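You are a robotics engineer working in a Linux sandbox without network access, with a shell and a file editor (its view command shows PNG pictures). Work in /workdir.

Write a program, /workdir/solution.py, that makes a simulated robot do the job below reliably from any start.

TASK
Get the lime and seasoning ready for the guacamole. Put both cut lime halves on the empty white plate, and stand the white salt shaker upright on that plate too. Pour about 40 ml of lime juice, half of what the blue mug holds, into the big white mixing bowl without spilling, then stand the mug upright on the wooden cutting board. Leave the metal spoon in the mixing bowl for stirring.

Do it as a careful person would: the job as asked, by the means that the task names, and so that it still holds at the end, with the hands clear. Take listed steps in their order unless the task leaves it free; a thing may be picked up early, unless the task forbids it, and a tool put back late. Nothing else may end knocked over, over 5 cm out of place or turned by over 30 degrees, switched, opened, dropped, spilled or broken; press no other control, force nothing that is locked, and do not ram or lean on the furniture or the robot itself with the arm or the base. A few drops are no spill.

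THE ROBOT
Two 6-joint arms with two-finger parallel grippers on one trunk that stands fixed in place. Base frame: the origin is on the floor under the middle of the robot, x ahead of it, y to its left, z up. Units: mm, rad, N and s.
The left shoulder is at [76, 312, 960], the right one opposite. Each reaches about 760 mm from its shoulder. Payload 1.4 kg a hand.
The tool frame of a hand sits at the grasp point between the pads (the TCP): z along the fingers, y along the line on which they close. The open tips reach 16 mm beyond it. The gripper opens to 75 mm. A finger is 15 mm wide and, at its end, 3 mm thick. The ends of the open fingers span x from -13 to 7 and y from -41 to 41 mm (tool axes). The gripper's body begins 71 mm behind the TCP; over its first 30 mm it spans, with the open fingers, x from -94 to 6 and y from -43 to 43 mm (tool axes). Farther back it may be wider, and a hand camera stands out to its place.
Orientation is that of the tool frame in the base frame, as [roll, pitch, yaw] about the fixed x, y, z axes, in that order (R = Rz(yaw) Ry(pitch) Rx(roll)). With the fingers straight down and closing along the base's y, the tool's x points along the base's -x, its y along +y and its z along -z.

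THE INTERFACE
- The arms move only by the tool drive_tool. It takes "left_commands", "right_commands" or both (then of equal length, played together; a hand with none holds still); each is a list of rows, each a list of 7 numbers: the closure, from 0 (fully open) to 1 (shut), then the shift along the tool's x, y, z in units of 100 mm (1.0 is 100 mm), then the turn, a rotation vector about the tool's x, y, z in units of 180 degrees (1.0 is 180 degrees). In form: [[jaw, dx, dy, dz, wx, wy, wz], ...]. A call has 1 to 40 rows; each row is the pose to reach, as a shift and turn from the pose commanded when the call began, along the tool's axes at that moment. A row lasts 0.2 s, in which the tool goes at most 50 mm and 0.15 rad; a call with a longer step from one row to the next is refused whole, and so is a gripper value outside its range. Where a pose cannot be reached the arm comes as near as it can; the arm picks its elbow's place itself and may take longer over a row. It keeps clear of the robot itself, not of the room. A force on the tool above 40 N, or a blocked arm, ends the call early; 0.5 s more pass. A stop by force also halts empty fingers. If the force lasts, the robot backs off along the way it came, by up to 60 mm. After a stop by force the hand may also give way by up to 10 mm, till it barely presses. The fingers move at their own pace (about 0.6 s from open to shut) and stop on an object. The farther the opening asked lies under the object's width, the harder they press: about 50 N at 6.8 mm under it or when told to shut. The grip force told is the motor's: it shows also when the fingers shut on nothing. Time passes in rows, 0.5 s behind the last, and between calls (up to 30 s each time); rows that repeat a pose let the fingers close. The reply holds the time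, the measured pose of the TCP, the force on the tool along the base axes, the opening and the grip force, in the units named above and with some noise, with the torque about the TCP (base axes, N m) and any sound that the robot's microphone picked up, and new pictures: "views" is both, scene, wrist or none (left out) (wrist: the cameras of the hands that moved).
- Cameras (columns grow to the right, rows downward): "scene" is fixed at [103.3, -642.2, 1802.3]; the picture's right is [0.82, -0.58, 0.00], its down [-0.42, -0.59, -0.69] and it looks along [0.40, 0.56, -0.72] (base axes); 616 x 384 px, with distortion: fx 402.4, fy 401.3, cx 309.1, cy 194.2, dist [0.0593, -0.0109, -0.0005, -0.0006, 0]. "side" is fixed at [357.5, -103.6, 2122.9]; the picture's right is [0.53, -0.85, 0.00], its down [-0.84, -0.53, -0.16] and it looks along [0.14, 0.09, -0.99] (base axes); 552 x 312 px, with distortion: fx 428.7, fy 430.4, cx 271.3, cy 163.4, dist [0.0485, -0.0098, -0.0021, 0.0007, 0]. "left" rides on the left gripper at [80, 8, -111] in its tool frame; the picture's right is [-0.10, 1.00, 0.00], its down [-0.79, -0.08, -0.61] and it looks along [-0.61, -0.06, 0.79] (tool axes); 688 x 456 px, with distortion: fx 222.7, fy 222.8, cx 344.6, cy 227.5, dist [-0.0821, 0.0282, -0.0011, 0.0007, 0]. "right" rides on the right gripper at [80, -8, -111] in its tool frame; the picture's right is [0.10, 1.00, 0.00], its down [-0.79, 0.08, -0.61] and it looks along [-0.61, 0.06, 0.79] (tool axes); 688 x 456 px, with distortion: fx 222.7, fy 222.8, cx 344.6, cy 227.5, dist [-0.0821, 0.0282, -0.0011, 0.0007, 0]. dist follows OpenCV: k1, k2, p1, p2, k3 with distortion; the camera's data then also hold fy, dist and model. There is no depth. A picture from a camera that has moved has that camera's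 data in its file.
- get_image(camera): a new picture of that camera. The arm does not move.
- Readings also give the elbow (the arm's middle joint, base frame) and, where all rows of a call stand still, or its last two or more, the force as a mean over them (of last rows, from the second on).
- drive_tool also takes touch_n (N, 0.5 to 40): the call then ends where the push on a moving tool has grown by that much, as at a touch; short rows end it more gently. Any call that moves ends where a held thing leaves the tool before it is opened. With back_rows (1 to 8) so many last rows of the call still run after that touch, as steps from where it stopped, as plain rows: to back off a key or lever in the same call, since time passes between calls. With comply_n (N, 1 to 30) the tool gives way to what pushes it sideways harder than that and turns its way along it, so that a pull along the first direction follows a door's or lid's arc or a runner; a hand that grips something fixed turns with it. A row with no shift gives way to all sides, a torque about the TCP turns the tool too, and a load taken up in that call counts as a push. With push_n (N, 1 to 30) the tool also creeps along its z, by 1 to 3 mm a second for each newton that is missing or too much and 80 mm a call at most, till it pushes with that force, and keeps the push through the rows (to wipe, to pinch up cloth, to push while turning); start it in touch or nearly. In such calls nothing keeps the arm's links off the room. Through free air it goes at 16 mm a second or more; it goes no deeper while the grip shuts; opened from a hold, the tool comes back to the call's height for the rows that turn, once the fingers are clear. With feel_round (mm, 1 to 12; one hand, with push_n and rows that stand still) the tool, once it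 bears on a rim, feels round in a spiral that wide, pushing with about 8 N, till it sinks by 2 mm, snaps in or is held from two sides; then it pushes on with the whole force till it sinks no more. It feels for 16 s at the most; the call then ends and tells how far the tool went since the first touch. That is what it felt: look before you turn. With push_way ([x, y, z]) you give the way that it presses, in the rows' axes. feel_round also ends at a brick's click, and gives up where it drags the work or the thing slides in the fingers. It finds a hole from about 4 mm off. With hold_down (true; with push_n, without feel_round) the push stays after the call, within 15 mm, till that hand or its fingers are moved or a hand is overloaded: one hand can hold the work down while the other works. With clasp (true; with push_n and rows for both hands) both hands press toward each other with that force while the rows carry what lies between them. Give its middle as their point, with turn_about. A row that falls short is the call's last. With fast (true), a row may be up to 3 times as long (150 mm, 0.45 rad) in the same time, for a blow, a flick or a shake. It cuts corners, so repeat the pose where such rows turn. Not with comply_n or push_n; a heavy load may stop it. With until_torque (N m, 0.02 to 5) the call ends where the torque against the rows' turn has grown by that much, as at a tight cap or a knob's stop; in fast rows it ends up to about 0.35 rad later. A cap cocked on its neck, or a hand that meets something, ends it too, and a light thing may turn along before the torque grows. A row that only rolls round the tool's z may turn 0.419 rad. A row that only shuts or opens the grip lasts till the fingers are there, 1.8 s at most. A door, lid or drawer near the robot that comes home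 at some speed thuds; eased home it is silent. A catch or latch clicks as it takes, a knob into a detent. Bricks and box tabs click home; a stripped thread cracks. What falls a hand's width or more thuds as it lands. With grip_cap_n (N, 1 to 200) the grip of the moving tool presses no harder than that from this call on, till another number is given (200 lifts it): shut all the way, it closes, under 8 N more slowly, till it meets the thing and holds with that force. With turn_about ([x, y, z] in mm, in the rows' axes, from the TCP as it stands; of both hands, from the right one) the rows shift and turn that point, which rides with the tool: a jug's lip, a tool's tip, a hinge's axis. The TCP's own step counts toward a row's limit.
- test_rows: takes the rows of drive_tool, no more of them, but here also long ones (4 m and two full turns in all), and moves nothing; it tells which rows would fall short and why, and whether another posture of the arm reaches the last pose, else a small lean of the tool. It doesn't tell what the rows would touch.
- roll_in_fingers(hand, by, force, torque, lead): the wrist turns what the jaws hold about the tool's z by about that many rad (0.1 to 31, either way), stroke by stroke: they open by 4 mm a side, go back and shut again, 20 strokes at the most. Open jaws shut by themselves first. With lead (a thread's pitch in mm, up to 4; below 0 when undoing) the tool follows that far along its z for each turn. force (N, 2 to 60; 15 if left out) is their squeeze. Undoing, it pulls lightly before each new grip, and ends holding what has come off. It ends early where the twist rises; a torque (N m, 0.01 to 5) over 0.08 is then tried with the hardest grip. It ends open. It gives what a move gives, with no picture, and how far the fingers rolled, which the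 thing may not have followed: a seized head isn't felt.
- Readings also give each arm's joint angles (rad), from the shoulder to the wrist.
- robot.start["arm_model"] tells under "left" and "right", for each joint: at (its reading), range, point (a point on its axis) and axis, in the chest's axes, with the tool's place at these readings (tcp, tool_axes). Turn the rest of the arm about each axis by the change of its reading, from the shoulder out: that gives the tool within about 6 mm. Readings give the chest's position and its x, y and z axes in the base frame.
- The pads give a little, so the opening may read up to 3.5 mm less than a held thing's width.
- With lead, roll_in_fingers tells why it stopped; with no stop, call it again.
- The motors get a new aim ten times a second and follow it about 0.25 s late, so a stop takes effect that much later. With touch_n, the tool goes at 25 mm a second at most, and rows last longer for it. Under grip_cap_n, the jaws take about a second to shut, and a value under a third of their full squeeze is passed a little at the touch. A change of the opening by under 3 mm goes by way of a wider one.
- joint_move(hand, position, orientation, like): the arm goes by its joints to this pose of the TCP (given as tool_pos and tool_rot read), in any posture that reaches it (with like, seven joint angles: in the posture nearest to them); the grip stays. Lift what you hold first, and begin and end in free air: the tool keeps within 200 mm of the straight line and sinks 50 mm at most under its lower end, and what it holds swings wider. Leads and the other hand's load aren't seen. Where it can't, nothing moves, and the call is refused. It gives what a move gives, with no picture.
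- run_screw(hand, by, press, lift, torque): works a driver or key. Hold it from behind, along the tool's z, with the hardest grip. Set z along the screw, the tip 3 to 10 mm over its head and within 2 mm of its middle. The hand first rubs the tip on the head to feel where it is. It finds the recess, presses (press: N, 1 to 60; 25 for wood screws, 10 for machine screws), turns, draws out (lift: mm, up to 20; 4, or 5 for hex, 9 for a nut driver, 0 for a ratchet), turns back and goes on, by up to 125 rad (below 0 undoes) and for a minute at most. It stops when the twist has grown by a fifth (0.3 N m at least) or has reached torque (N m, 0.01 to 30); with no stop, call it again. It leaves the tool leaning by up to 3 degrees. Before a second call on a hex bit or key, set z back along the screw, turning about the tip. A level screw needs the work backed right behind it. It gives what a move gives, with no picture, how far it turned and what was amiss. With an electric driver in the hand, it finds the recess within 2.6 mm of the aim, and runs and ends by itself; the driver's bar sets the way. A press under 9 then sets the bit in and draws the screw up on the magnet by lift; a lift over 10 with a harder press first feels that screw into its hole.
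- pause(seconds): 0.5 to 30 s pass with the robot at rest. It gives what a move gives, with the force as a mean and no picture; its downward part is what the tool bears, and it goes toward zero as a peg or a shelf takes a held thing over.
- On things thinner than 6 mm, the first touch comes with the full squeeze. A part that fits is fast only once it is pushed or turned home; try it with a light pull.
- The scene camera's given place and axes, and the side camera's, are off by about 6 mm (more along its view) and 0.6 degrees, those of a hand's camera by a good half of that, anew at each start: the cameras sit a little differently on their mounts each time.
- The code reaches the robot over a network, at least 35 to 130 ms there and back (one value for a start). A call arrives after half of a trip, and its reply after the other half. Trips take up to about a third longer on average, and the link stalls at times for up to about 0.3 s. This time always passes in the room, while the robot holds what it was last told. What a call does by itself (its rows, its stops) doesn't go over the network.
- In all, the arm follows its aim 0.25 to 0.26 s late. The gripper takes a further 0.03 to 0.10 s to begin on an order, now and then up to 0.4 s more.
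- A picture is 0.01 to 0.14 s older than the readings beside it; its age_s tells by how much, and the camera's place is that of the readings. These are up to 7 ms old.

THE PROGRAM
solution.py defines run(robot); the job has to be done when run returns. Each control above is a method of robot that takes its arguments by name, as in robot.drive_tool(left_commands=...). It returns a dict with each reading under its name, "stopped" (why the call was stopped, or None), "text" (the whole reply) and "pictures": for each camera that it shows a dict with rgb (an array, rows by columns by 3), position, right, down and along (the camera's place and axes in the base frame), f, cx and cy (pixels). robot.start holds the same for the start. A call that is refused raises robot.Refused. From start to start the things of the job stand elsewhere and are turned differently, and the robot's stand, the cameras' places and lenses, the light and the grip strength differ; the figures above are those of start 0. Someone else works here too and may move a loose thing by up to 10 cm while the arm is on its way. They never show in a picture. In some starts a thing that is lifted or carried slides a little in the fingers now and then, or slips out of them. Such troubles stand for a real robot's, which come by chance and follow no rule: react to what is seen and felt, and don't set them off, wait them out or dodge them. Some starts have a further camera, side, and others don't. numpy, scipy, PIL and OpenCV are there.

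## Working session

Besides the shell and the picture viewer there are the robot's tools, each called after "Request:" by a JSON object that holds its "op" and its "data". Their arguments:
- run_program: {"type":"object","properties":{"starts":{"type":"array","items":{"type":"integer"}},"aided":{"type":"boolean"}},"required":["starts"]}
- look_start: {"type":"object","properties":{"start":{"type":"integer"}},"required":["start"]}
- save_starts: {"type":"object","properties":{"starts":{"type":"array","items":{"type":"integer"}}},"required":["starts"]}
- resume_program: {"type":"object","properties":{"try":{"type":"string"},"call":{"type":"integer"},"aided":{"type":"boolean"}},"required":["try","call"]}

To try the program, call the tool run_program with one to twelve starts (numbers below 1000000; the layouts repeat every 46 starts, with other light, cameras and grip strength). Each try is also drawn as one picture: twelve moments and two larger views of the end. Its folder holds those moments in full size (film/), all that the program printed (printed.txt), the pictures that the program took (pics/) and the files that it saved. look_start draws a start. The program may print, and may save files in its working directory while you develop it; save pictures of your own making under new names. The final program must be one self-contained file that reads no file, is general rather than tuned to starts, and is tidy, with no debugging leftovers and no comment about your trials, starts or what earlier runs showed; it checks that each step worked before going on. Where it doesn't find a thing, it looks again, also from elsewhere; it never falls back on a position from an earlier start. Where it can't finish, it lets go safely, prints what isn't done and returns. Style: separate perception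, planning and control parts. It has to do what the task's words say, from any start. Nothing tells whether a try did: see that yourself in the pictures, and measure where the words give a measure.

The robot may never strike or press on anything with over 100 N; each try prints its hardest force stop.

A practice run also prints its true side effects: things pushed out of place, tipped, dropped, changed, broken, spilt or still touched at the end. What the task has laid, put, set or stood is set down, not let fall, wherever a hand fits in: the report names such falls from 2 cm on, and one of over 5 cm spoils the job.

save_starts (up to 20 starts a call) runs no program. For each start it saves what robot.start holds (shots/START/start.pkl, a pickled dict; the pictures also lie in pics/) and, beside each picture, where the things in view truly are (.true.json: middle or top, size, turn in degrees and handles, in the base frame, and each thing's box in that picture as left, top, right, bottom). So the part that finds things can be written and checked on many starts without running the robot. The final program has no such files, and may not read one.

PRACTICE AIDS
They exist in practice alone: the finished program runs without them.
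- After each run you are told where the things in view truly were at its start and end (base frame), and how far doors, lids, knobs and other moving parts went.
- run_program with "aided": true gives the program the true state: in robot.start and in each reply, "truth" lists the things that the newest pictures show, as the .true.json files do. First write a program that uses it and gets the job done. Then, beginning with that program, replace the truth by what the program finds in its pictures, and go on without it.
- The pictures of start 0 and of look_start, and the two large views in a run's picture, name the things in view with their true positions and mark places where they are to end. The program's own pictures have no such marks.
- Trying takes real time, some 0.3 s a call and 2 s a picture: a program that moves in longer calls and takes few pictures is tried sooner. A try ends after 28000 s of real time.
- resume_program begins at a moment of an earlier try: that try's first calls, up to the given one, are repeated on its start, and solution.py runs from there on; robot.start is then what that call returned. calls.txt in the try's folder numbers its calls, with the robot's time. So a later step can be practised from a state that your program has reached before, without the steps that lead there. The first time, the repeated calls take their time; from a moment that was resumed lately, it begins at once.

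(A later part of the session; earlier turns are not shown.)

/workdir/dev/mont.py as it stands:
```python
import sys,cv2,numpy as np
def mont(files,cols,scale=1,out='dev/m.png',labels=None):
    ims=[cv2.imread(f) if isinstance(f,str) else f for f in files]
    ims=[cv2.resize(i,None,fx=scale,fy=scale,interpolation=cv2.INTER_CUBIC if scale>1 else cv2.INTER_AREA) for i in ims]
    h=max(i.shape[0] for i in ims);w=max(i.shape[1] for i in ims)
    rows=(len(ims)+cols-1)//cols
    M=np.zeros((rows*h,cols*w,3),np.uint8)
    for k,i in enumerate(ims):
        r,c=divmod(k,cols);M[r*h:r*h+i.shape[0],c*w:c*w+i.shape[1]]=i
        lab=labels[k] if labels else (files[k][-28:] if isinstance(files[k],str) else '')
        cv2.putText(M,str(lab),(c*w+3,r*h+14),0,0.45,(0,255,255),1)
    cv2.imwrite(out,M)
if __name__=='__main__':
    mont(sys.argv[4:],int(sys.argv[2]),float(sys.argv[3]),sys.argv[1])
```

```bash
cd /workdir && cat src/a_geometry.py; cat dev/hook.py; cat dev/x5.py
```

```text
"""Lime halves and salt onto the plate, half the mug's juice and the spoon into the bowl.

Parts: geometry, perception, planning, control, the job. Units are mm, rad and N.
Poses are 4 x 4 matrices in the base frame. A thing's frame sits in the middle of its foot.
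"""
import contextlib
import copy
import itertools
import re
from dataclasses import dataclass
from functools import partial

import cv2
import numpy as np
from scipy.spatial import ConvexHull
from scipy.spatial.distance import cdist
from scipy.spatial.transform import Rotation

# ======================================================================================
# GEOMETRY: poses, the arms' kinematics and the shapes of the hand and of the things
# ======================================================================================

DEG = np.pi / 180
UP = np.array([0.0, 0.0, 1.0])


class Trouble(Exception):
    """A step didn't work; the message says what was seen."""


class Moved(Trouble):
    """A thing is no longer where the plan had it."""


def unit(v):
    v = np.asarray(v, float)
    return v / np.maximum(np.linalg.norm(v, axis=-1, keepdims=True), 1e-12)


def wrap(angle):
    return (angle + np.pi) % (2 * np.pi) - np.pi


def bearing(v):
    return np.arctan2(v[..., 1], v[..., 0])


def level(angle):
    """The level unit vector with this bearing."""
    angle = np.asarray(angle, float)
    return np.stack([np.cos(angle), np.sin(angle), 0 * angle], -1)


def shift(v):
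    v = np.asarray(v, float)
    pose = np.tile(np.eye(4), v.shape[:-1] + (1, 1))
    pose[..., :3, 3] = v
    return pose


def spin(axis, angle):
    """The turn about axis 0, 1 or 2 by an angle, or by each of many."""
    angle = np.asarray(angle, float)
    i, j = (axis + 1) % 3, (axis + 2) % 3
    pose = np.tile(np.eye(4), angle.shape + (1, 1))
    pose[..., i, i] = pose[..., j, j] = np.cos(angle)
    pose[..., j, i] = np.sin(angle)
    pose[..., i, j] = -np.sin(angle)
    return pose


def nudged(pose, twist):
    """The pose shifted by twist[:3] and turned about its own origin by twist[3:]."""
    out = pose.copy()
    out[..., :3, :3] = cv2.Rodrigues(np.array(twist[3:], float))[0] @ pose[..., :3, :3]
    out[..., :3, 3] += twist[:3]
    return out


def twist_between(a, b):
    """The twist that nudges pose a into pose b."""
    turn = Rotation.from_matrix(b[:3, :3] @ a[:3, :3].T).as_rotvec()
    return np.r_[b[:3, 3] - a[:3, 3], turn]


def inverse(pose):
    return np.linalg.inv(pose)


def carry(pose, points):
    """Points of a frame, in the frame that its pose (or each of many) is given in."""
    return np.asarray(points, float) @ np.swapaxes(pose[..., :3, :3], -1, -2) + pose[..., None, :3, 3]


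def tilt_of(pose):
    return np.arccos(np.clip(pose[..., 2, 2], -1, 1))


def hand_pose(place, heading, pitch, lean=0.0):
    """Fingers pitched from straight down toward the heading, then leant about it."""
    down = np.diag([-1.0, 1.0, -1.0, 1.0])
    return shift(place) @ spin(2, heading) @ spin(0, lean) @ spin(1, -np.asarray(pitch)) @ down


# ---- the arms ------------------------------------------------------------------------

HANDS = ("left", "right")
MIRROR = {"left": -1.0, "right": 1.0}
ARM_BASE = {"left": np.array([60.0, 300.0, 960.0]), "right": np.array([60.0, -300.0, 960.0])}
SHOULDER, UPPER_ARM, WRIST = 20.0, 264.0, 74.0
FOREARM = np.array([245.0, 0.0, 60.0])
FLANGE_TO_TOOL = np.array([[0, 0, 1, 166.3], [0, 1, 0, 0], [-1, 0, 0, -44.0], [0, 0, 0, 1]])
JOINT_LOW = np.array([-2.583, -1.536, 0.035, -1.536, 0.035, -2.059])
JOINT_HIGH = np.array([3.019, 2.059, 3.054, 1.536, 3.107, 2.059])
FULL_OPENING = 75.0


def arm_frames(hand, q):
    """Frames of upper arm, forearm, wrist and tool at the joint angles q[..., 6]."""
    q, side = np.asarray(q, float), MIRROR[hand]
    upper = shift(ARM_BASE[hand]) @ spin(2, side * q[..., 0]) @ shift([SHOULDER, 0, 0]) @ spin(1, q[..., 1])
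    fore = upper @ shift([0, 0, UPPER_ARM]) @ spin(1, q[..., 2] - np.pi / 2)
    wrist = fore @ shift(FOREARM) @ spin(1, q[..., 3])
    flange = wrist @ shift([WRIST, 0, 0]) @ spin(2, side * (np.pi / 2 - q[..., 4])) @ spin(0, side * q[..., 5])
    return upper, fore, wrist, flange @ FLANGE_TO_TOOL


def arm_angles(hand, tool):
    """Joint angles for a tool pose (or many), and the mm of reach that are left over."""
    side = MIRROR[hand]
    flange = tool @ inverse(FLANGE_TO_TOOL)
    centre, along, top = flange[..., :3, 3] - ARM_BASE[hand], flange[..., :3, 0], flange[..., :3, 2]
    heading = bearing(centre)
    ahead, across = level(heading), level(heading + np.pi / 2)
    rise = np.arctan2(along[..., 2], np.sum(along * ahead, -1))
    out = np.sum(centre * ahead, -1) - SHOULDER - WRIST * np.cos(rise)
    high = centre[..., 2] - WRIST * np.sin(rise)
    span, fore, crook = np.hypot(out, high), np.linalg.norm(FOREARM), np.arctan2(FOREARM[2], FOREARM[0])
    bend = np.arccos(np.clip((span**2 - UPPER_ARM**2 - fore**2) / (2 * UPPER_ARM * fore), -1, 1))
    lift = np.arctan2(high, out) + np.arctan2(fore * np.sin(bend), UPPER_ARM + fore * np.cos(bend))
    axis = UP * np.cos(rise)[..., None] - ahead * np.sin(rise)[..., None]
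    swing = np.arcsin(np.clip(np.sum(along * across, -1), -1, 1))
    roll = np.arctan2(np.sum(top * np.cross(along, axis), -1), np.sum(top * axis, -1))
    q = [side * heading, np.pi / 2 - lift, bend + crook, lift - bend - crook - rise,
         np.pi / 2 - side * swing, side * roll]
    return np.stack(q, -1), UPPER_ARM + fore - span


class Arm:
    """An arm as it truly stands: with its joints' offsets, its base's error and some play."""

    def __init__(self, hand, errors, play):
        self.hand, self.offsets, self.play = hand, errors[:6], play
        self.base = nudged(shift(ARM_BASE[hand]), errors[6:]) @ shift(-ARM_BASE[hand])

    def true_angles(self, read_pose):
        return arm_angles(self.hand, read_pose)[0] + self.offsets

    def true_pose(self, read_pose):
        return self.frames(self.true_angles(read_pose))[3]

    def read_pose(self, angles):
        """The pose that the robot would read at true angles, kept within the joints' ranges."""
        return arm_frames(self.hand, np.clip(angles - self.offsets, JOINT_LOW + 0.01, JOINT_HIGH - 0.01))[3]

    def frames(self, angles):
        *links, tool = (self.base @ frame for frame in arm_frames(self.hand, angles))
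        return (*links, nudged(tool, self.play))

    def solve(self, tool):
        """The true angles for tool poses, and the least slack (mm or degrees) to the arm's limits."""
        angles, reach = arm_angles(self.hand, inverse(self.base) @ nudged(tool, -self.play))
        return angles, np.minimum(reach, self.slack(angles))

    def slack(self, angles):
        low, high = JOINT_LOW + np.maximum(self.offsets, 0), JOINT_HIGH + np.minimum(self.offsets, 0)
        return np.minimum(angles - low, high - angles).min(-1) / DEG


def beads(start, end, radius, gap=None):
    """Spheres (x, y, z, radius) along a line."""
    count = int(np.ceil(np.linalg.norm(np.subtract(end, start)) / (gap or radius))) + 1
    return np.c_[np.linspace(start, end, count), np.full(count, radius)]


def ring(radius, height, bead, count):
    return np.c_[radius * level(np.arange(count) * 2 * np.pi / count) + height * UP, np.full(count, bead)]


LINK_SPHERES = (
    beads((0, 0, 40), (0, 0, UPPER_ARM), 45.0, 56),
    beads((0, 0, 50), FOREARM, 42.0, 50),
    np.array([[40, 0, 0, 42], [WRIST, 0, 0, 38], [WRIST, 0, 50, 38], [35, 0, 50, 36.0]]),
)


def hand_spheres(hand, opening):
    """The hand as spheres in the tool frame: those of body and camera, and those of the fingers."""
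    y = -8 * MIRROR[hand]
    body = [beads((-44, 0, -166), (-44, 0, -110), 33.0), beads((72, y, -125), (-15, 0, -145), 6.0, 14),
            np.array([[87.0, y, -120.0, 17.0]])]
    body += [beads((x, -32, -84), (x, 32, -84), 18.0, 22) for x in (-8, -44, -80)]
    fingers = [beads((4.3, 1.6, 14.4), (-2.5, 1.6, 14.4), 1.7, 4), beads((3.5, 2.5, 7), (2, 4.3, -13), 3.2, 7),
               beads((-9, 2.5, 5), (-32, 6, -30), 4.5, 11), beads((-1, 8, -27), (-5, 14, -58), 9.0, 16),
               beads((-45, 9, -48), (-80, 11, -66), 11.0, 20)]
    fingers = np.vstack(fingers) + [0, opening / 2, 0, 0]
    return np.vstack(body), np.vstack([fingers, fingers * [1, -1, 1, 1]])


def placed(pose, spheres):
    """Spheres of a frame, carried to its pose (or each of many)."""
    centres = carry(pose, spheres[:, :3])
    return np.concatenate([centres, np.broadcast_to(spheres[:, 3:], centres.shape[:-1] + (1,))], -1)


def arm_spheres(hand, frames, opening):
    """An arm at these frames as spheres: those of links, body and camera, and those of the fingers."""
    body, fingers = hand_spheres(hand, opening)
    parts = [placed(frame, spheres) for frame, spheres in zip(frames, LINK_SPHERES + (body,))]
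    return np.concatenate(parts, -2), placed(frames[3], fingers)


class Solid:
    """A convex body that tells its outline as seen from an eye."""

    def __init__(self, points):
        hull = ConvexHull(points)
        face, k = np.nonzero(hull.neighbors > np.arange(len(hull.neighbors))[:, None])
        self.planes = hull.equations
        self.edge_faces = np.c_[face, hull.neighbors[face, k]]
        self.edges = hull.points[np.c_[hull.simplices[face, (k + 1) % 3], hull.simplices[face, (k + 2) % 3]]]
        self.middle = hull.points[hull.vertices].mean(0)
        self.corners = hull.points[hull.vertices]

    def outline(self, eye, gap):
        """Outline points in their order, gap rad apart as seen, and their outward normals."""
        front = self.planes[:, :3] @ eye + self.planes[:, 3] > 0
        edges = self.edges[front[self.edge_faces[:, 0]] != front[self.edge_faces[:, 1]]]
        if not len(edges):
            return np.zeros((0, 3)), np.zeros((0, 3))
        cuts = np.ceil(np.linalg.norm(edges[:, 1] - edges[:, 0], axis=1) / 2).astype(int)
        edge = np.repeat(np.arange(len(edges)), cuts)
        step = (edges[edge, 1] - edges[edge, 0]) / cuts[edge, None]
        points = edges[edge, 0] + step * (np.arange(len(edge)) - (np.cumsum(cuts) - cuts)[edge] + 0.5)[:, None]
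        rays = points - eye
        normals = np.cross(rays, step)
        seen_length = np.linalg.norm(normals, axis=1) / np.sum(rays**2, 1)
        normals = unit(normals * np.sign(np.sum((points - self.middle) * normals, 1))[:, None])
        sight = unit(self.middle - eye)
        across = unit(np.cross(sight, [0.3, 0.5, 0.8]))
        order = np.argsort(np.arctan2(rays @ across, rays @ np.cross(sight, across)))
        way = np.cumsum(seen_length[order])
        keep = order[np.unique(np.searchsorted(way, np.arange(min(gap, way[-1]) / 2, way[-1], gap)))]
        return points[keep], normals[keep]


def lathe(profile):
    return Solid(np.vstack([ring(radius, height, 0, 40)[:, :3] for radius, height in profile]))


def block(*spans):
    return Solid(np.array(list(itertools.product(*spans)), float))


FINGER = np.array([(6, 0, 16), (6, 3, 16), (-4, 0, 16), (-4, 3, 16), (-50, 0, -48), (-50, 20, -48),
                   (6, 0, -71), (6, 28, -57), (-90, 0, -71), (-90, 22, -71)], float)
FINGER_SOLIDS = {side: Solid(FINGER * [1, side, 1]) for side in (-1, 1)}
PALM_SOLIDS = (block((-94, 8), (-50, 50), (-101, -63)), block((-78, -10), (-32, 32), (-200, -101)))
FINGER_EDGES = (((6, 3.1, 16), (6, 8.6, -13)), ((6, 8.6, -13), (6, 25, -52)), ((-3.6, 0, 16), (-36.6, 0, -30)))

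# ---- the things ----------------------------------------------------------------------

COUNTER_TOP, BOARD_THICKNESS, PLATE_FLOOR = 915.0, 20.0, 6.0
BOARD_TOP = COUNTER_TOP + BOARD_THICKNESS
BOARD_HALF = np.array([188.5, 257.5])
MUG_HEIGHT, MUG_WALL, MUG_FLOOR = 95.0, 37.0, 5.0
BOWL_HEIGHT, BOWL_RADIUS, BOWL_FLOOR = 96.0, 109.0, 6.0


@dataclass
class Shape:
    colour: str  # the colour map in which it stands out
    solids: tuple  # its convex parts, for outlines; the first one is the easiest to find
    walls: tuple = ()  # (r0, z0, r1, z1, half thickness), turned about its z, for clearance
    knobs: np.ndarray = None  # spheres for the parts that aren't round
    spheres: np.ndarray = None  # all of it as spheres, for carrying
    round: bool = True  # whether it looks the same from all sides
    weight: float = 0.0
    centre: tuple = (0, 0, 0)  # of its weight


def slab(side_view, half_width):
    """A flat part, given by (x, z) points, that is as wide as given at each of them."""
    halves = np.broadcast_to(half_width, len(side_view))
    return Solid(np.array([(x, s * w, z) for (x, z), w in zip(side_view, halves) for s in (-1, 1)], float))


HANDLE_LINE = [(42, 78), (52, 82), (63, 78), (70, 68), (72.5, 55), (70, 43), (62, 31), (52, 22), (42, 18)]
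HANDLE_RIDGE = [(34, 80), (44, 84), (53, 86), (64, 82), (72, 73), (77, 58), (75, 44), (67, 30), (55, 19), (34, 12)]
MUG_HANDLE = np.array([(x, 0, z, 6.5) for x, z in HANDLE_LINE])
MUG_EAR = slab(HANDLE_LINE + HANDLE_RIDGE, [7] * len(HANDLE_LINE) + [2] * len(HANDLE_RIDGE))
SPOON_END = -157.0
SPOON_HEAD = Solid(np.vstack([ring(1, 0, 0, 24)[:, :3] * [rx, ry, 0] + z * UP
                              for rx, ry, z in ((8, 5, 0), (22, 14, 5), (31, 19.5, 12))]))
SPOON_STEM = slab([(SPOON_END, 0.5), (SPOON_END, 3), (-145, 1.5), (-145, 4), (-120, 4), (-120, 6.5),
                   (-45, 14), (-45, 17)], [2.5, 2.5, 5.5, 5.5, 5.7, 5.7, 2.7, 2.7])
SPOON_SPHERES = np.vstack([beads((-154, 0, 3), (-45, 0, 15), 3.0, 8), [(-35, 0, 13, 3), (0, 0, 8, 8)],
                           beads((-18, 9, 10), (20, 9, 10), 6.0, 10), beads((-18, -9, 10), (20, -9, 10), 6.0, 10),
                           [(25, 0, 10, 5)]])
SHAPES = {
    "board": Shape("wood", (block(BOARD_HALF[0] * np.array([-1, 1]), BOARD_HALF[1] * np.array([-1, 1]),
                                  (0, BOARD_THICKNESS)),), round=False),
    "bowl": Shape("white", (lathe([(55, 0), (74, 4.5), (83.6, 19.3), (95, 38), (100.5, 48.4), (104.6, 63.8),
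                                   (109.1, 95.5), (107.9, 96.5)]),),
                  walls=((0, 3, 68, 3, 3), (68, 4, 92, 38, 4), (92, 38, 102, 64, 4), (102, 64, 107, 93, 3))),
    "plate": Shape("white", (lathe([(52.5, 0), (99.2, 19.5), (97.4, 21.1)]),),
                   walls=((62, 4.5, 98, 18, 3),)),
    "mug": Shape("blue", (lathe([(34.6, 0), (37.5, 3.3), (39.2, 93.9), (38, 95.8)]), MUG_EAR),
                 walls=((0, 3, 35, 3, 3), (35.5, 3, 37, 93, 2.2)), knobs=MUG_HANDLE, round=False,
                 spheres=np.vstack([ring(32, 6, 6, 16), ring(27, 35, 12, 10), ring(27, 62, 12, 10),
                                    ring(34, 90, 5, 18), MUG_HANDLE]), weight=3.1, centre=(2, 0, 40)),
    "salt": Shape("white", (lathe([(16, 0), (19.9, 2.1), (20.2, 84.3), (15.2, 90), (10, 90.4)]),),
                  walls=((0, 20, 0, 71, 20), (16, 4, 16, 86, 4)),
                  spheres=np.vstack([beads((0, 0, 20), (0, 0, 71), 20.0), ring(16, 4, 4, 8)]),
                  weight=1.2, centre=(0, 0, 45)),
    "lime": Shape("green", (lathe([(7.4, 0), (15.9, 5.6), (21.3, 12.1), (23.5, 22.2), (24.5, 27.6)]),),
                  walls=((0, 14, 10, 14, 13), (0, 24, 22, 24, 3.5)),
                  spheres=np.vstack([[(0, 0, 14, 14)], ring(18, 20, 7, 10)]), weight=0.3, centre=(0, 0, 17)),
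    "spoon": Shape("metal", (SPOON_HEAD, SPOON_STEM), knobs=SPOON_SPHERES, spheres=SPOON_SPHERES, round=False,
                   weight=0.3, centre=(-50, 0, 10)),
}
FOOTPRINT = {"bowl": 75.0, "mug": 39.0, "salt": 20.0, "lime": 24.0, "spoon": 15.0}
LIMES = ("first lime", "second lime")
THINGS = ("board", "bowl", "mug", "plate", *LIMES, "salt", "spoon")


def within_mug(points):
    """Whether points, given in the mug's frame, are in its hollow."""
    height = points[..., 2]
    return (np.hypot(points[..., 0], points[..., 1]) < 34 + height / 63) & (height > MUG_FLOOR) & (height < MUG_HEIGHT)


def kind_of(name):
    return name.split()[-1]


def shape_of(name):
    return SHAPES[kind_of(name)]


# ---------------------------------------------------------------- dev hook
import pickle, time, traceback, copy
np.set_printoptions(precision=1, suppress=True, linewidth=200)
LOG = open('log.txt', 'w')
def log(*a): print(*a, file=LOG, flush=True)
def _wrap(cls, name, before=None, after=None):
    old = getattr(cls, name)
    def new(self, *a, **k):
        if before: before(self, *a, **k)
        r = old(self, *a, **k)
        if after: after(self, r, *a, **k)
        return r
    setattr(cls, name, new)
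JL = open('joints.pkl', 'wb')
COUNT = dict(calls=0, pics=0)
def _draw(w, v, k=1):
    im = np.ascontiguousarray(np.uint8(np.clip(v.rgb[..., ::-1], 0, 255)))
    z = np.zeros((6, len(w.mean)))
    for m in w.thing_marks(v, {n: z for n in list(w.anchors) + ['camera']}):
        px, st = v.trace(m.points, m.normals); sc = np.linalg.norm(st, axis=1)
        miss, step = v.find_edges(m.colour, px, unit(st), np.clip(2 * sc, 3, 7))
        for a, o, s, c in zip(px, miss, step, sc):
            im[int(a[1] + .5), int(a[0] + .5)] = (255, 0, 255) if s < .1 else (0, 255, 0) if abs(o) < max(1.5, 1.8 * c) else (0, 0, 255)
    return im
def _pic(self, v, camera):
    COUNT['pics'] += 1; COUNT['calls'] += 1; v.n = COUNT['calls']
def _abs_before(w, v):
    v.before = {h: w.tool(h) for h in HANDS}
    pickle.dump((w.__dict__, v.name, v.raw), open(f'w{v.n:03d}.pkl', 'wb')) if not getattr(v, 'saved', 0) else 0
    v.saved = 1
def _abs(w, fits, v):
    d = twist_between(v.before[v.name], w.tool(v.name)) if v.name in HANDS else np.zeros(6)
    log(f"  see {v.n} {v.name} dtool {d[:3]} {d[3:] / DEG}", ' '.join(f"{n[:3]}:{a:.2f}/{b:.2f}" for n, (a, b) in fits.items()))
    for n, h in w.holders.items():
        if h: log(f"    held {n} foot {w.place(n)} tilt {tilt_of(w.pose(n)) / DEG:.1f} moved {w.mean[w.slots[n]][:3]} {w.mean[w.slots[n]][3:] / DEG}")
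    cv2.imwrite(f'v{v.n:03d}.jpg', _draw(w, v), [1, 93])
def _view(v, r, name, picture): v.raw = picture
def _note(b, r, reply):
    COUNT['reply'] = reply
    if 'truth' in reply and reply['truth']: COUNT['truth'] = reply['truth']
def _send(b, r, h, poses, **k):
    R = COUNT['reply']; t = b.world.tool(h)
    pickle.dump((COUNT['calls'], h, poses, b.world.read[h], R[h + '_joint angles'], b.world.load_of(h), R[h + '_force']), JL); JL.flush()
    log(f"    call {COUNT['calls']} t={R['t']} {h[0]} rows {len(poses)} at {t[:3, 3]} p{np.arccos(-t[2, 2]) / DEG:.0f} lead {(b.aim[h] - b.world.read[h])[:3, 3]} F {R[h + '_force']} w {R[h + '_width']} g {R[h + '_gripper_force']}", k or '')
class _Robot:
    def __init__(s, r): s.r = r; s.start = r.start; s.Refused = r.Refused
    def get_image(s, **k): return s.r.get_image(**k)
    def __getattr__(s, n):
        def f(**k):
            r = getattr(s.r, n)(**k); COUNT['calls'] += 1
            extra = [l for l in r['text'].split('\n') if l.strip() and not l.startswith(('t:', 'left_', 'right_', 'chest', 'truth')) and 'joints allow' not in l and not (l.startswith('Done') and len(l) < 40)]
            if r['stopped'] or extra: log('    !!', r['stopped'], ' | '.join(extra)[:400])
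            return r
        return f
_wrap(View, '__init__', None, _view); _wrap(Body, 'picture', None, _pic); _wrap(World, 'absorb', _abs_before, _abs); _wrap(Body, 'note', None, _note); _wrap(Body, 'send', None, _send)
_wrap(Body, 'settle', None, lambda b, r, h, g, *a, **k: log(f"   settled {twist_between(b.world.tool(h), g)[:3]}"))
_wrap(World, 'search', None, lambda w, r, n, *a, **k: log(f"  search {n} {r[0][:3, 3]} yaw {bearing(r[0][:3, 0]) / DEG:.0f} merit {r[1]:.2f}"))
for _n in ('take', 'set_down', 'let_go', 'park', 'survey', 'pour', 'recover', 'lay_spoon', 'hang_spoon'):
    if hasattr(Job, _n): _wrap(Job, _n, (lambda n: lambda j, *a, **k: log(n.upper(), *[x for x in a if isinstance(x, str)], f"cpu {time.process_time():.0f}"))(_n))
def dump(j):
    w = j.world
    for n in w.anchors: log('  world', n, w.place(n), f"yaw {bearing(w.pose(n)[:3, 0]) / DEG:.0f} tilt {tilt_of(w.pose(n)) / DEG:.0f}")
    for h in HANDS: log('  arm', h, w.mean[w.slots[h + ' arm']] / np.r_[[DEG] * 6, 1, 1, 1, [DEG] * 3], 'mount', w.mean[w.slots[h]][:3])

def tr(name):
    return [{k: v for k, v in t.items() if k not in ('box', 'handles', 'name', 'size')} for t in COUNT.get('truth', []) if t.get('name') == name][:1]
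_wrap(Body, 'wait', None, lambda b, r, s: log('   WAIT tilt', f"{tilt_of(b.world.pose('mug')) / DEG:.2f}", tr('mug'), tr('mixing bowl')))
_wrap(Job, 'stand_mug', None, lambda j, r: log('   MUG', tr('mug'), tr('mixing bowl')))
_wrap(Job, 'review', None, lambda j, r: dump(j))
_wrap(Job, 'get_ready', None, lambda j, r: dump(j))
_print = print
def print(*a, **k):
    if k: return _print(*a, **k)
    log('##', *a); _print(*a)
_run = run
def run(robot):
    try: _run(_Robot(robot))
    except Exception:
        log(traceback.format_exc()); _print(traceback.format_exc()[-400:])


_wrap(Job, 'withdraw', lambda j, *a: log('   SPOON before', tr('spoon')), None)
_wrap(Job, 'look', None, lambda j, r, *a, **k: log('   spoon', tr('spoon')) if j.world.holders.get('spoon') else 0)
def run(robot):
    j = Job(_Robot(robot)); w = j.world; b = j.body
    try:
        j.get_ready()
        j.attempt(j.lay_spoon)
        h = min(HANDS, key=lambda h: np.linalg.norm(w.tool(h)[:3, 3] - w.place('bowl')))
        j.look(h)
        j.inspect(w.place('bowl') + 30 * UP); log(tr('spoon'))
        j.review(); log(tr('spoon'))
    except Exception:
        log(traceback.format_exc()); print(traceback.format_exc()[-300:])
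```

```bash
cd /workdir && ls runs/ | tail -8; ls runs/013_start7 | head -50; grep -v "^    call\|settled" runs/013_start7/log.txt | cut -c1-220 | tail -50
```

```text
010_start6
011_start38
011_start6
012_start38
012_start6
013_start15
013_start6
013_start7
calls.txt
film
film.png
joints.pkl
log.txt
pics
printed.txt
solution.py
v004.jpg
v005.jpg
v006.jpg
v007.jpg
v009.jpg
v012.jpg
v013.jpg
v016.jpg
v024.jpg
v026.jpg
v027.jpg
v032.jpg
v037.jpg
v040.jpg
v041.jpg
v043.jpg
v049.jpg
v051.jpg
v052.jpg
v057.jpg
v062.jpg
v065.jpg
v066.jpg
v068.jpg
v069.jpg
v070.jpg
v072.jpg
v073.jpg
v074.jpg
v076.jpg
v077.jpg
v078.jpg
v080.jpg
w004.pkl
w005.pkl
w006.pkl
w007.pkl
w009.pkl
w012.pkl
w013.pkl
w016.pkl
w024.pkl
    held spoon foot [571.6 151.3 955.9] tilt 21.8 moved [ 0.1 -0.3 -0.4] [-3.2 -0.5  2.1]
   spoon [{'centre': [562.0, 93.0, 964.0], 'yaw': 83.0, 'tilt': 20, 'foot_top_z': [948.0, 979.0]}]
   SPOON before [{'centre': [558.0, 93.0, 944.0], 'yaw': 83.0, 'tilt': 18, 'foot_top_z': [929.0, 959.0]}]
  see 62 left dtool [-1.7 -0.8  0.5] [-0.1  0.  -0. ] boa:0.19/0.96 bow:0.96/0.78 mug:0.42/0.93 fir:0.50/0.91 sec:0.32/1.00 spo:1.00/0.75
## Trouble: the spoon is out of reach
RECOVER cpu 41
   SPOON before [{'centre': [564.0, 92.0, 944.0], 'yaw': 83.0, 'tilt': 17, 'foot_top_z': [929.0, 959.0]}]
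  see 65 scene dtool [0. 0. 0.] [0. 0. 0.] boa:0.73/1.00 bow:1.00/0.98 mug:0.77/0.96 pla:0.91/1.00 fir:1.00/0.82 sec:0.95/0.90 sal:1.00/1.00 spo:0.40/0.95
  see 66 side dtool [0. 0. 0.] [0. 0. 0.] boa:0.75/0.95 bow:1.00/1.00 mug:0.85/0.80 pla:1.00/1.00 fir:1.00/1.00 sec:1.00/1.00 sal:1.00/1.00 spo:0.77/0.94
LAY_SPOON cpu 43
PARK right cpu 43
  see 68 left dtool [ 0.4  1.1 -0.3] [0.2 0.1 0.1] boa:0.32/1.00 bow:0.78/0.94 mug:0.53/1.00 pla:1.00/0.90 fir:0.44/1.00 sec:0.64/0.94 spo:0.96/0.59
## Trouble: the spoon is out of reach
RECOVER cpu 49
  see 69 scene dtool [0. 0. 0.] [0. 0. 0.] boa:0.64/1.00 bow:1.00/0.98 mug:0.77/0.98 pla:0.91/1.00 fir:1.00/0.82 sec:0.95/0.85 sal:1.00/1.00 spo:0.44/0.62
  see 70 side dtool [0. 0. 0.] [0. 0. 0.] boa:0.71/0.93 bow:1.00/1.00 mug:0.85/0.82 pla:1.00/1.00 fir:1.00/1.00 sec:1.00/1.00 sal:1.00/1.00 spo:0.30/1.00
LAY_SPOON cpu 50
PARK right cpu 50
  see 72 left dtool [0.1 0.1 0.4] [-0. -0.  0.] boa:0.31/1.00 bow:0.81/0.90 mug:0.50/1.00 pla:1.00/0.94 fir:0.48/1.00 sec:0.72/0.89 spo:0.95/0.61
## Trouble: the spoon is out of reach
RECOVER cpu 54
  see 73 scene dtool [0. 0. 0.] [0. 0. 0.] boa:0.64/1.00 bow:1.00/0.98 mug:0.77/0.98 pla:0.92/1.00 fir:1.00/0.82 sec:0.95/0.90 sal:1.00/1.00 spo:0.44/0.67
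  see 74 side dtool [0. 0. 0.] [0. 0. 0.] boa:0.71/0.94 bow:1.00/1.00 mug:0.85/0.82 pla:1.00/1.00 fir:1.00/1.00 sec:1.00/1.00 sal:1.00/1.00 spo:0.32/1.00
LAY_SPOON cpu 55
PARK right cpu 56
  see 76 left dtool [-0.3 -0.2  0.2] [-0.   0.  -0.1] boa:0.31/0.89 bow:0.81/0.77 mug:0.49/0.87 pla:1.00/0.86 fir:0.48/1.00 sec:0.76/0.84 spo:0.96/0.57
## Trouble: the spoon is out of reach
RECOVER cpu 61
  see 77 scene dtool [0. 0. 0.] [0. 0. 0.] boa:0.64/1.00 bow:1.00/0.98 mug:0.77/0.98 pla:0.91/1.00 fir:1.00/0.82 sec:0.95/0.85 sal:1.00/1.00 spo:0.44/0.76
  see 78 side dtool [0. 0. 0.] [0. 0. 0.] boa:0.71/0.94 bow:1.00/1.00 mug:0.85/0.80 pla:1.00/1.00 fir:1.00/1.00 sec:1.00/1.00 sal:1.00/1.00 spo:0.32/1.00
LAY_SPOON cpu 63
PARK right cpu 63
  see 80 left dtool [ 0.  -0.1  0.2] [ 0. -0.  0.] boa:0.31/0.97 bow:0.81/0.96 mug:0.48/1.00 pla:1.00/0.90 fir:0.48/1.00 sec:0.76/0.89 spo:0.96/0.60
## Trouble: the spoon is out of reach
Traceback (most recent call last):
  File "solution.py", line 1857, in run
    j.attempt(j.lay_spoon)
    ~~~~~~~~~^^^^^^^^^^^^^
  File "solution.py", line 1738, in attempt
    raise Trouble("too many tries have failed")
<run_path>.Trouble: too many tries have failed

## Traceback (most recent call last):
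  File "solution.py", line 1857, in run
    j.attempt(j.lay_spoon)
    ~~~~~~~~~^^^^^^^^^^^^^
  File "solution.py", line 1738, in attempt
    raise Trouble("too many tries have failed")
<run_path>.Trouble: too many tries have failed
```

```bash
cd /workdir && cat dev/mock.py; cat dev/g1.py; ls runs/013_start6 runs/013_start15 | grep jpg | tr '\n' ' '; grep -v "^    call\|settled" runs/013_start6/log.txt | cut -c1-250 | tail -42
```

```text
exec(open('/workdir/dev/lib.py').read())
import traceback
MOUNT={h:inverse(rpose(start(0),h))@camera_pose(start(0)['pictures'][h]) for h in HANDS}
def desc(h,t):
    z=t[:3,2];return f"{h[0]} p{np.arccos(-z[2])/DEG:.0f} h{wrap(bearing(t[:3,1])-np.pi/2-bearing(t[:3,3]-ARM_BASE[h]))/DEG:.0f}"
class MB(Body):
    def __init__(s,w):
        s.world=w;w.mounts=MOUNT
        for h in HANDS:w.note_arm(h,PARKED[h],75.)
        s.weight=dict.fromkeys(HANDS,0.);s.cameras=['scene']
    def follow(s,h,path,pace,keep_bias=False):s.world.note_arm(h,s.world.arm(h).read_pose(path[-1]),s.world.opening[h])
    def weigh(s,h):pass
    def wait(s,t):pass
    def picture(s,c):pass
    def settle(s,*a):pass
    def open(s,h,o):s.world.opening[h]=o
    def squeeze(s,h,f):s.world.opening[h]={14:48,25:40,60:13,20:11}[f] if not s.world.load_of(h) else 11;return s.world.opening[h]
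class MJ(Job):
    def __init__(s,n):
        Job.__init__.__globals__['Body']=lambda r,w:MB(w)
        Job.__init__(s,None);s.out=[];s.views=[None]
        for k,p in truth(n).items():s.world.put(k,p,1.)
    def look(s,*a,**k):return True
    def take(s,n,m):
        s.out.append(f"{n[:3]}{'' if m.goal.__name__!='<lambda>' else '*'} {m.cost:.1f} {desc(m.hand,m.tool)}");Job.take(s,n,m)
    def lower(s,n,*a):
        p=Job.lower(s,n,*a);h=s.world.holders[n];s.out[-1]+=' > '+desc(h,s.world.tool(h))+(f' s{np.arcsin(-p[2,0])/DEG:.0f} roll{s.world.angles(h)[5]/DEG:.0f}' if n=='spoon' else '');return p
World.juice=lambda w,v:(40. ,1.)
if __name__=='__main__':
  for n in eval(sys.argv[1]):
    j=MJ(n);w=j.world;t0=time.process_time()
    steps=[(lambda k=k:j.put_on_plate(k)) for k in sorted(LIMES,key=lambda k:w.place(k)[0])+['salt']]+[j.pour,j.stand_mug,j.lay_spoon,lambda:[j.park(h) for h in HANDS]]
    if len(sys.argv)>2:
        for k,o in zip(LIMES+('salt',),([43,0,6],[-20,38,6],[-10,-20,6])):
            if not (k=='salt' and sys.argv[2]=='salt'):w.put(k,shift(w.place('plate')+o),1.)
        steps={'mug':steps[3:],'salt':steps[2:3],'pour':steps[3:5]}[sys.argv[2]]
    for st in steps:
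        try:st()
        except Trouble as e:
            j.out.append('!!'+str(e)+' @'+'/'.join(f.name for f in traceback.extract_tb(e.__traceback__)[1:]))
            for h in HANDS:
                if w.load_of(h):w.forget(w.load_of(h))
                w.note_arm(h,PARKED[h],75.)
    print(n,f'{time.process_time()-t0:.0f}s',' | '.join(j.out),flush=True)
__name__='x'
exec(open('/workdir/dev/mock.py').read())
for n in eval(sys.argv[1]):
    j=MJ(n);w=j.world
    for k,o in zip(LIMES+('salt',),([43,0,6],[-20,38,6],[-10,-20,6])):w.put(k,shift(w.place('plate')+o),1.)
    name,goal='mug',over_bowl
    if sys.argv[2]=='spoon':
        try:j.pour();j.stand_mug()
        except Trouble as e:print(e)
        name,goal='spoon',into_bowl
    print(n,{k:(w.place(k)[:2].round(),round(bearing(w.pose(k)[:3,0])/DEG)) for k in('board','bowl','mug','spoon')})
    stop=stop_on_the_way(w,name,goal);cl={k:c.cell_contents for k,c in zip(stop.__code__.co_freevars,stop.__closure__)}
    ok=np.isfinite(cl['costs']);print(' feasible stops',ok.sum(),'yaws',np.unique((bearing(cl['poses'][ok][:,:3,0])/DEG).round()))
    for h in HANDS:
        t=Planner(w,h);c=Planner(w,h,[name]);o=[]
        for tools,extra in holds_for_a_stop(name):
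            cs=t.visit_cost(w.pose(name)@tools,GRIPS[name].opening,extra)
            if np.isfinite(cs.min()):o.append((round(cs.min(),1),desc(h,w.pose(name)@tools[cs.argmin()]),round(stop(c,name,inverse(tools[cs.argmin()]))[1],1)))
        print(' ',h,len(o),[(float(a),b,float(c)) for a,b,c in sorted(o,key=lambda x:x[0]+x[2])[:6]])
v004.jpg v005.jpg v006.jpg v007.jpg v009.jpg v012.jpg v013.jpg v015.jpg v021.jpg v024.jpg v025.jpg v028.jpg v035.jpg v039.jpg v041.jpg v042.jpg v043.jpg v044.jpg v004.jpg v005.jpg v006.jpg v007.jpg v009.jpg v012.jpg v013.jpg v015.jpg v020.jpg v022.jpg v023.jpg v027.jpg v033.jpg v036.jpg v038.jpg v039.jpg v040.jpg v041.jpg   arm left [  0.4  -0.5  -0.3  -2.9   0.1  -5.  -12.    2.    0.1   0.2  -0.1  -0.1] mount [ 2.7  1.  -0.8]
  arm right [ 0.2 -0.1 -0.1 -1.3 -0.9 -1.9 -4.  -1.  -0.2 -0.  -0.1  0.1] mount [0.2 0.8 2.8]
LAY_SPOON cpu 15
PARK right cpu 15
  see 9 left dtool [ 1.6  2.6 -5.8] [ 0.2  0.4 -0.5] boa:0.25/0.97 bow:0.74/0.89 mug:0.33/1.00 sec:0.39/1.00 sal:0.56/0.68 spo:0.55/0.92
TAKE spoon cpu 16
PARK right cpu 16
  see 12 left dtool [ 0.3 -0.5  1. ] [-0.1  0.  -0.2] boa:0.63/0.89 bow:0.63/0.83 mug:0.65/0.70 pla:0.49/0.75 fir:0.52/0.91 spo:0.90/0.86
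  see 13 scene dtool [0. 0. 0.] [0. 0. 0.] boa:0.45/1.00 bow:1.00/0.96 mug:0.18/1.00 pla:1.00/1.00 fir:0.50/1.00 sec:1.00/0.67 sal:1.00/1.00 spo:1.00/0.68
  see 15 left dtool [-0.9 -0.3  0.3] [-0.   0.1 -0.3] boa:0.58/0.96 bow:0.48/0.83 mug:0.64/1.00 pla:0.36/0.60 fir:0.43/0.78 spo:0.86/0.84
  see 20 left dtool [ 0.6  0.7 -0.3] [0.1 0.  0.2] boa:0.58/0.83 bow:0.69/0.85 mug:0.65/0.96 pla:0.43/0.72 fir:0.38/1.00 spo:0.26/0.71
    held spoon foot [596.1 181.7 994.3] tilt 1.0 moved [-0.3  0.9  0.1] [ 0.1  0.5 -0.8]
   spoon [{'centre': [530.0, 187.0, 1000.0], 'yaw': -9.0, 'tilt': 3, 'foot_top_z': [986.0, 1015.0]}]
  see 22 left dtool [ 2.1  1.5 -1.6] [ 0.1 -0.3 -0.2] boa:0.23/1.00 bow:0.65/0.89 mug:0.86/0.96 pla:0.44/1.00 fir:1.00/0.97 sec:1.00/0.97 sal:0.96/0.98 spo:0.28/0.00
    held spoon foot [ 677.3    5.5 1026. ] tilt 88.7 moved [-0.4  0.8  0.1] [ 0.1  0.5 -0.8]
  see 23 scene dtool [0. 0. 0.] [0. 0. 0.] boa:0.49/1.00 bow:0.93/0.95 mug:0.18/1.00 pla:1.00/1.00 fir:0.50/1.00 sec:1.00/0.67 sal:1.00/1.00 spo:0.61/0.00
    held spoon foot [ 677.3    5.5 1025.9] tilt 88.7 moved [-0.4  0.8  0.1] [ 0.1  0.5 -0.8]
   spoon [{'centre': [632.0, 7.0, 1075.0], 'yaw': -1.0, 'tilt': 89, 'foot_top_z': [993.0, 1157.0]}]
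  see 27 left dtool [ 0.4  0.1 -0.4] [ 0.  -0.1 -0. ] boa:0.09/1.00 bow:0.64/0.92 mug:0.81/0.95 pla:0.35/1.00 fir:0.92/1.00 sec:1.00/1.00 sal:0.94/0.98 spo:0.28/0.00
    held spoon foot [684.3  -5.7 985.5] tilt 89.0 moved [-0.4  0.8  0.1] [ 0.1  0.5 -0.8]
   spoon [{'centre': [639.0, -4.0, 1035.0], 'yaw': -1.0, 'tilt': 89, 'foot_top_z': [952.0, 1117.0]}]
   SPOON before [{'centre': [641.0, -8.0, 1015.0], 'yaw': -1.0, 'tilt': 89, 'foot_top_z': [932.0, 1097.0]}]
  see 33 left dtool [-1.  -1.9  0.3] [-0.1  0.  -0.2] boa:0.29/1.00 bow:0.70/0.87 mug:0.83/0.98 pla:0.39/1.00 fir:1.00/0.94 sec:1.00/1.00 sal:0.93/0.95
PARK left cpu 23
  see 36 right dtool [ 3.8 -0.8 -3.9] [-1.4  0.1 -0.1] boa:0.16/1.00 bow:0.85/0.97 mug:0.22/1.00 sal:0.37/0.78
[{'centre': [638.0, -20.0, 1007.0], 'yaw': 4.0, 'tilt': 45, 'foot_top_z': [932.0, 1082.0]}]
PARK left cpu 24
PARK right cpu 24
  see 38 scene dtool [0. 0. 0.] [0. 0. 0.] boa:0.55/1.00 bow:1.00/0.96 mug:0.18/1.00 pla:1.00/1.00 fir:0.50/0.78 sec:1.00/0.67 sal:1.00/1.00
  see 39 side dtool [0. 0. 0.] [0. 0. 0.] boa:0.88/0.95 bow:1.00/1.00 mug:0.83/0.97 pla:1.00/1.00 fir:1.00/1.00 sec:1.00/1.00 sal:1.00/1.00
  see 40 left dtool [-0.2 -0.9  0.5] [-0.  -0.1 -0.3] boa:0.69/1.00 bow:1.00/0.88 mug:0.68/0.95 pla:0.94/0.87 fir:0.79/1.00 sal:0.50/1.00
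  see 41 right dtool [-0.  -0.5  0.5] [ 0.2 -0.2  0.1] boa:0.75/0.98 bow:0.57/0.91 mug:0.72/0.75 pla:0.98/1.00 fir:0.85/0.94 sec:0.67/0.92 sal:0.47/1.00
  world board [624.1 -37.7 914.7] yaw 1 tilt 0
  world bowl [709.9  -8.2 935.1] yaw 0 tilt 0
  world mug [516.7 -28.4 935.1] yaw 140 tilt 0
  world plate [ 669.  -412.4  915.2] yaw 0 tilt 0
  world first lime [ 554.2 -175.7  934.8] yaw 0 tilt 0
  world second lime [ 618.2 -181.5  935. ] yaw 0 tilt 0
  world salt [ 680.7 -203.6  935. ] yaw 0 tilt 0
  arm left [ -0.1   0.1  -0.3  -3.3  -0.7  -5.9 -13.6   1.2   0.6   0.3   0.1   0. ] mount [ 2.8  1.1 -0.9]
  arm right [-0.2  0.6  0.  -1.1 -1.  -2.4 -3.7  1.5  0.5 -0.3 -0.8 -0.1] mount [0.2 0.6 2.8]
[{'centre': [638.0, -20.0, 1007.0], 'yaw': 4.0, 'tilt': 45, 'foot_top_z': [932.0, 1082.0]}]
```

```bash
cd /workdir && rm -f dev/m.png; python dev/mont.py dev/m.png 2 1.0 runs/013_start6/v033.jpg runs/013_start6/v036.jpg runs/013_start6/v038.jpg runs/013_start6/v039.jpg runs/013_start7/v062.jpg runs/013_start7/v068.jpg
```

```text
(no output)
```

View /workdir/dev/m.png

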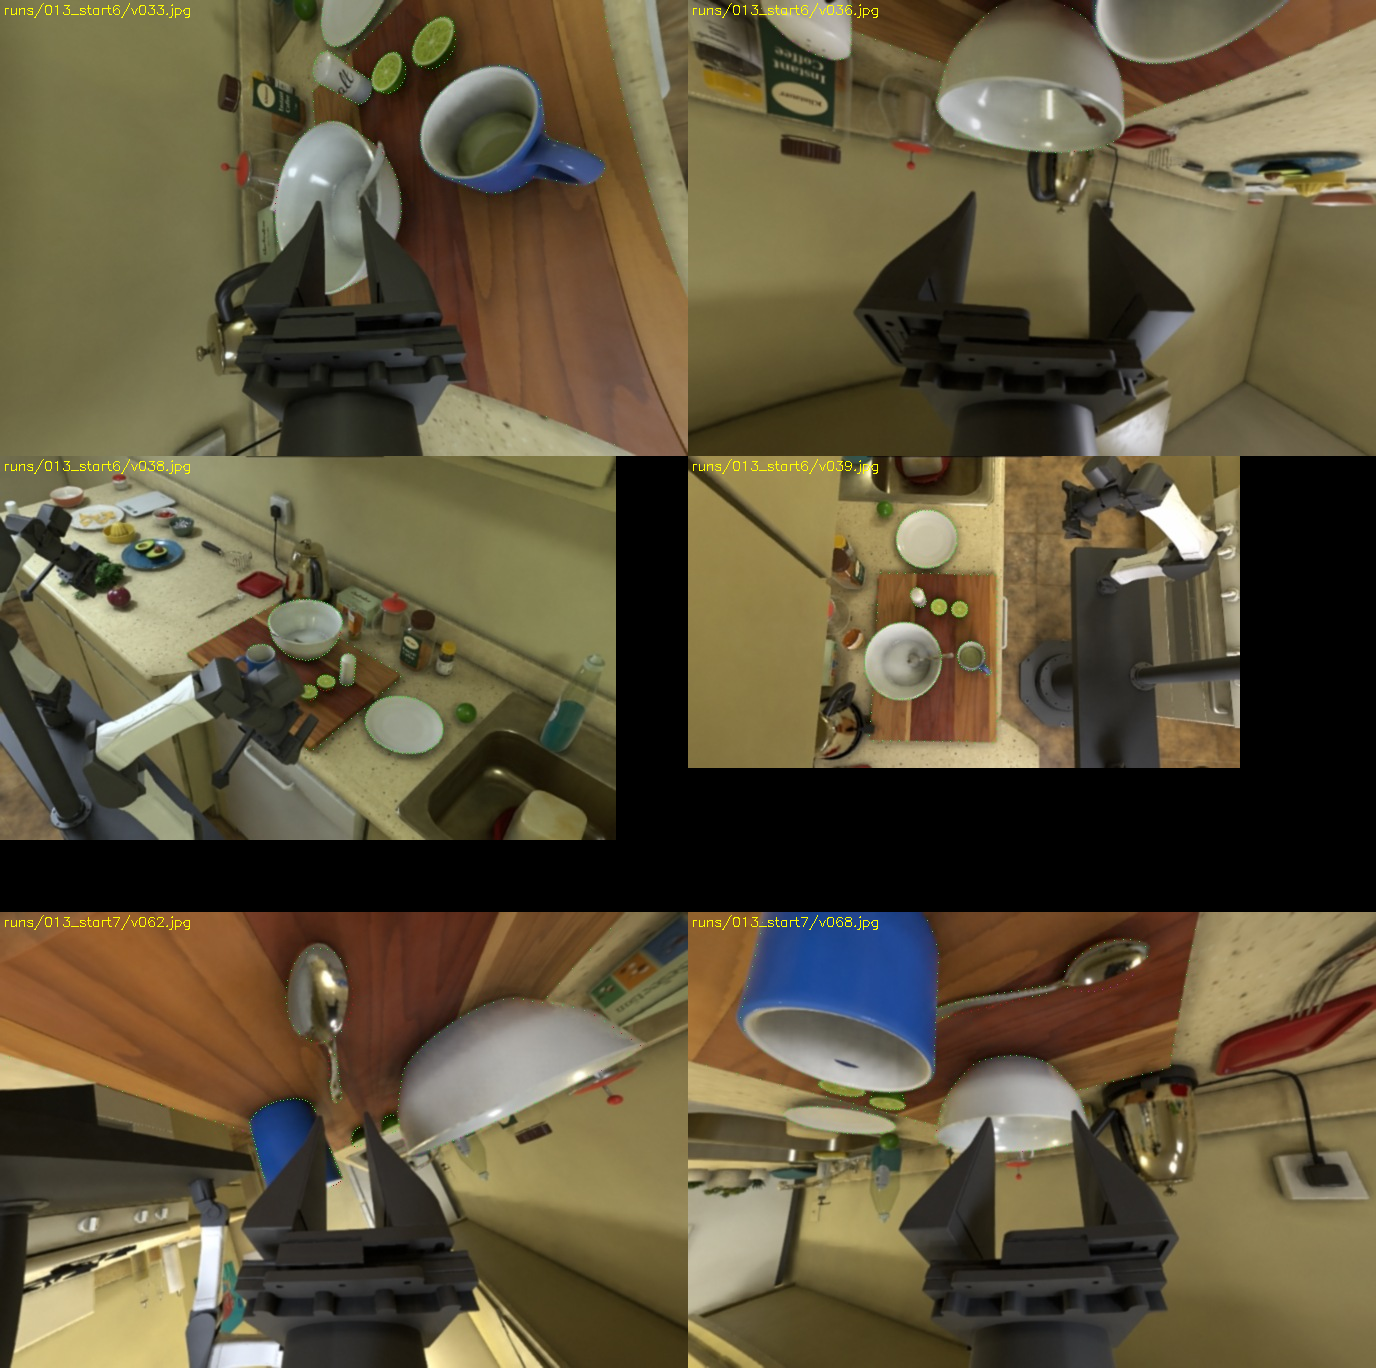

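```bash
cd /workdir && cat dev/lib.py | head -40; grep -n "TAKE\|SET_DOWN\|spoon \[" runs/013_start7/log.txt | cut -c1-200
```

```text
import glob,pickle,json,time,sys
for f in sorted(glob.glob('/workdir/src/*.py')):exec(compile(open(f).read(),f,'exec'))
sys.path.insert(0,'/workdir/dev')
from mont import mont
np.set_printoptions(precision=1,suppress=True,linewidth=200)
def start(s): return pickle.load(open(f'/workdir/shots/{s}/start.pkl','rb'))
def rpose(r,h):
    p=shift(r[h+'_tool_pos']);p[:3,:3]=Rotation.from_euler('xyz',r[h+'_tool_rot']).as_matrix();return p
def true_things(L):
    K={'cutting board':'board','mixing bowl':'bowl','side plate':'plate','salt shaker':'salt','mug':'mug','lime half':'lime','spoon':'spoon'};T={}
    L=sorted({(t['name'],tuple(t['centre'])):t for t in L if 'centre' in t and t['name'] in K}.items())
    for _,t in L:
        k=K[t['name']];yaw=float(t['yaw'])*DEG;p=np.r_[np.array(t['centre'][:2],float),t['foot_top_z'][0]]
        if k=='lime':k=LIMES[LIMES[0] in T]
        if k=='mug':p=p-19*level(yaw)
        if k=='spoon':p=p+63*level(yaw)
        if k=='board':yaw=1*DEG
        T[k]=shift(p)@spin(2,yaw if k in('mug','spoon','board') else 0)
    if 'board' not in T and 'bowl' in T:T['board']=shift(T['bowl'][:3,3]+[-86,-30,-20])@spin(2,DEG)
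    return T
def truth(s): return true_things([t for f in glob.glob(f'/workdir/shots/{s}/pics/*.true.json') for t in json.load(open(f))['things']])
def draw(w,v,k=2):
    im=cv2.resize(np.uint8(np.clip(v.rgb[...,::-1],0,255)),None,fx=k,fy=k,interpolation=cv2.INTER_CUBIC)
    w.prepare(v);z=np.zeros((6,len(w.mean)))
    for m in w.thing_marks(v,{n:z for n in list(w.anchors)+['camera']}):
        px,st=v.trace(m.points,m.normals);sc=np.linalg.norm(st,axis=1);miss,step=v.find_edges(m.colour,px,unit(st),np.clip(2*sc,3,7))
        for a,o,s,c in zip(px,miss,step,sc):cv2.circle(im,tuple(((a+.5)*k).astype(int)),1,(255,0,255) if s<.1 else (0,255,0) if abs(o)<max(1.5,1.8*c) else (0,0,255),-1)
    return im
16:  search spoon [512.7 184.8 935. ] yaw 160 merit 2.53
28:  world spoon [510.4 187.5 935. ] yaw 158 tilt 0
36:TAKE spoon cpu 19
58:   spoon [{'centre': [560.0, 171.0, 1007.0], 'yaw': 159.0, 'tilt': 4, 'foot_top_z': [997.0, 1018.0]}]
59:SET_DOWN spoon cpu 22
66:   spoon [{'centre': [527.0, 138.0, 1008.0], 'yaw': 107.0, 'tilt': 7, 'foot_top_z': [988.0, 1027.0]}]
74:   spoon [{'centre': [533.0, 132.0, 967.0], 'yaw': 107.0, 'tilt': 7, 'foot_top_z': [946.0, 987.0]}]
82:TAKE spoon cpu 29
101:   spoon [{'centre': [526.0, 138.0, 1008.0], 'yaw': 107.0, 'tilt': 2, 'foot_top_z': [998.0, 1017.0]}]
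102:SET_DOWN spoon cpu 32
109:   spoon [{'centre': [557.0, 106.0, 1006.0], 'yaw': 82.0, 'tilt': 21, 'foot_top_z': [988.0, 1024.0]}]
117:   spoon [{'centre': [562.0, 93.0, 964.0], 'yaw': 83.0, 'tilt': 20, 'foot_top_z': [948.0, 979.0]}]
```

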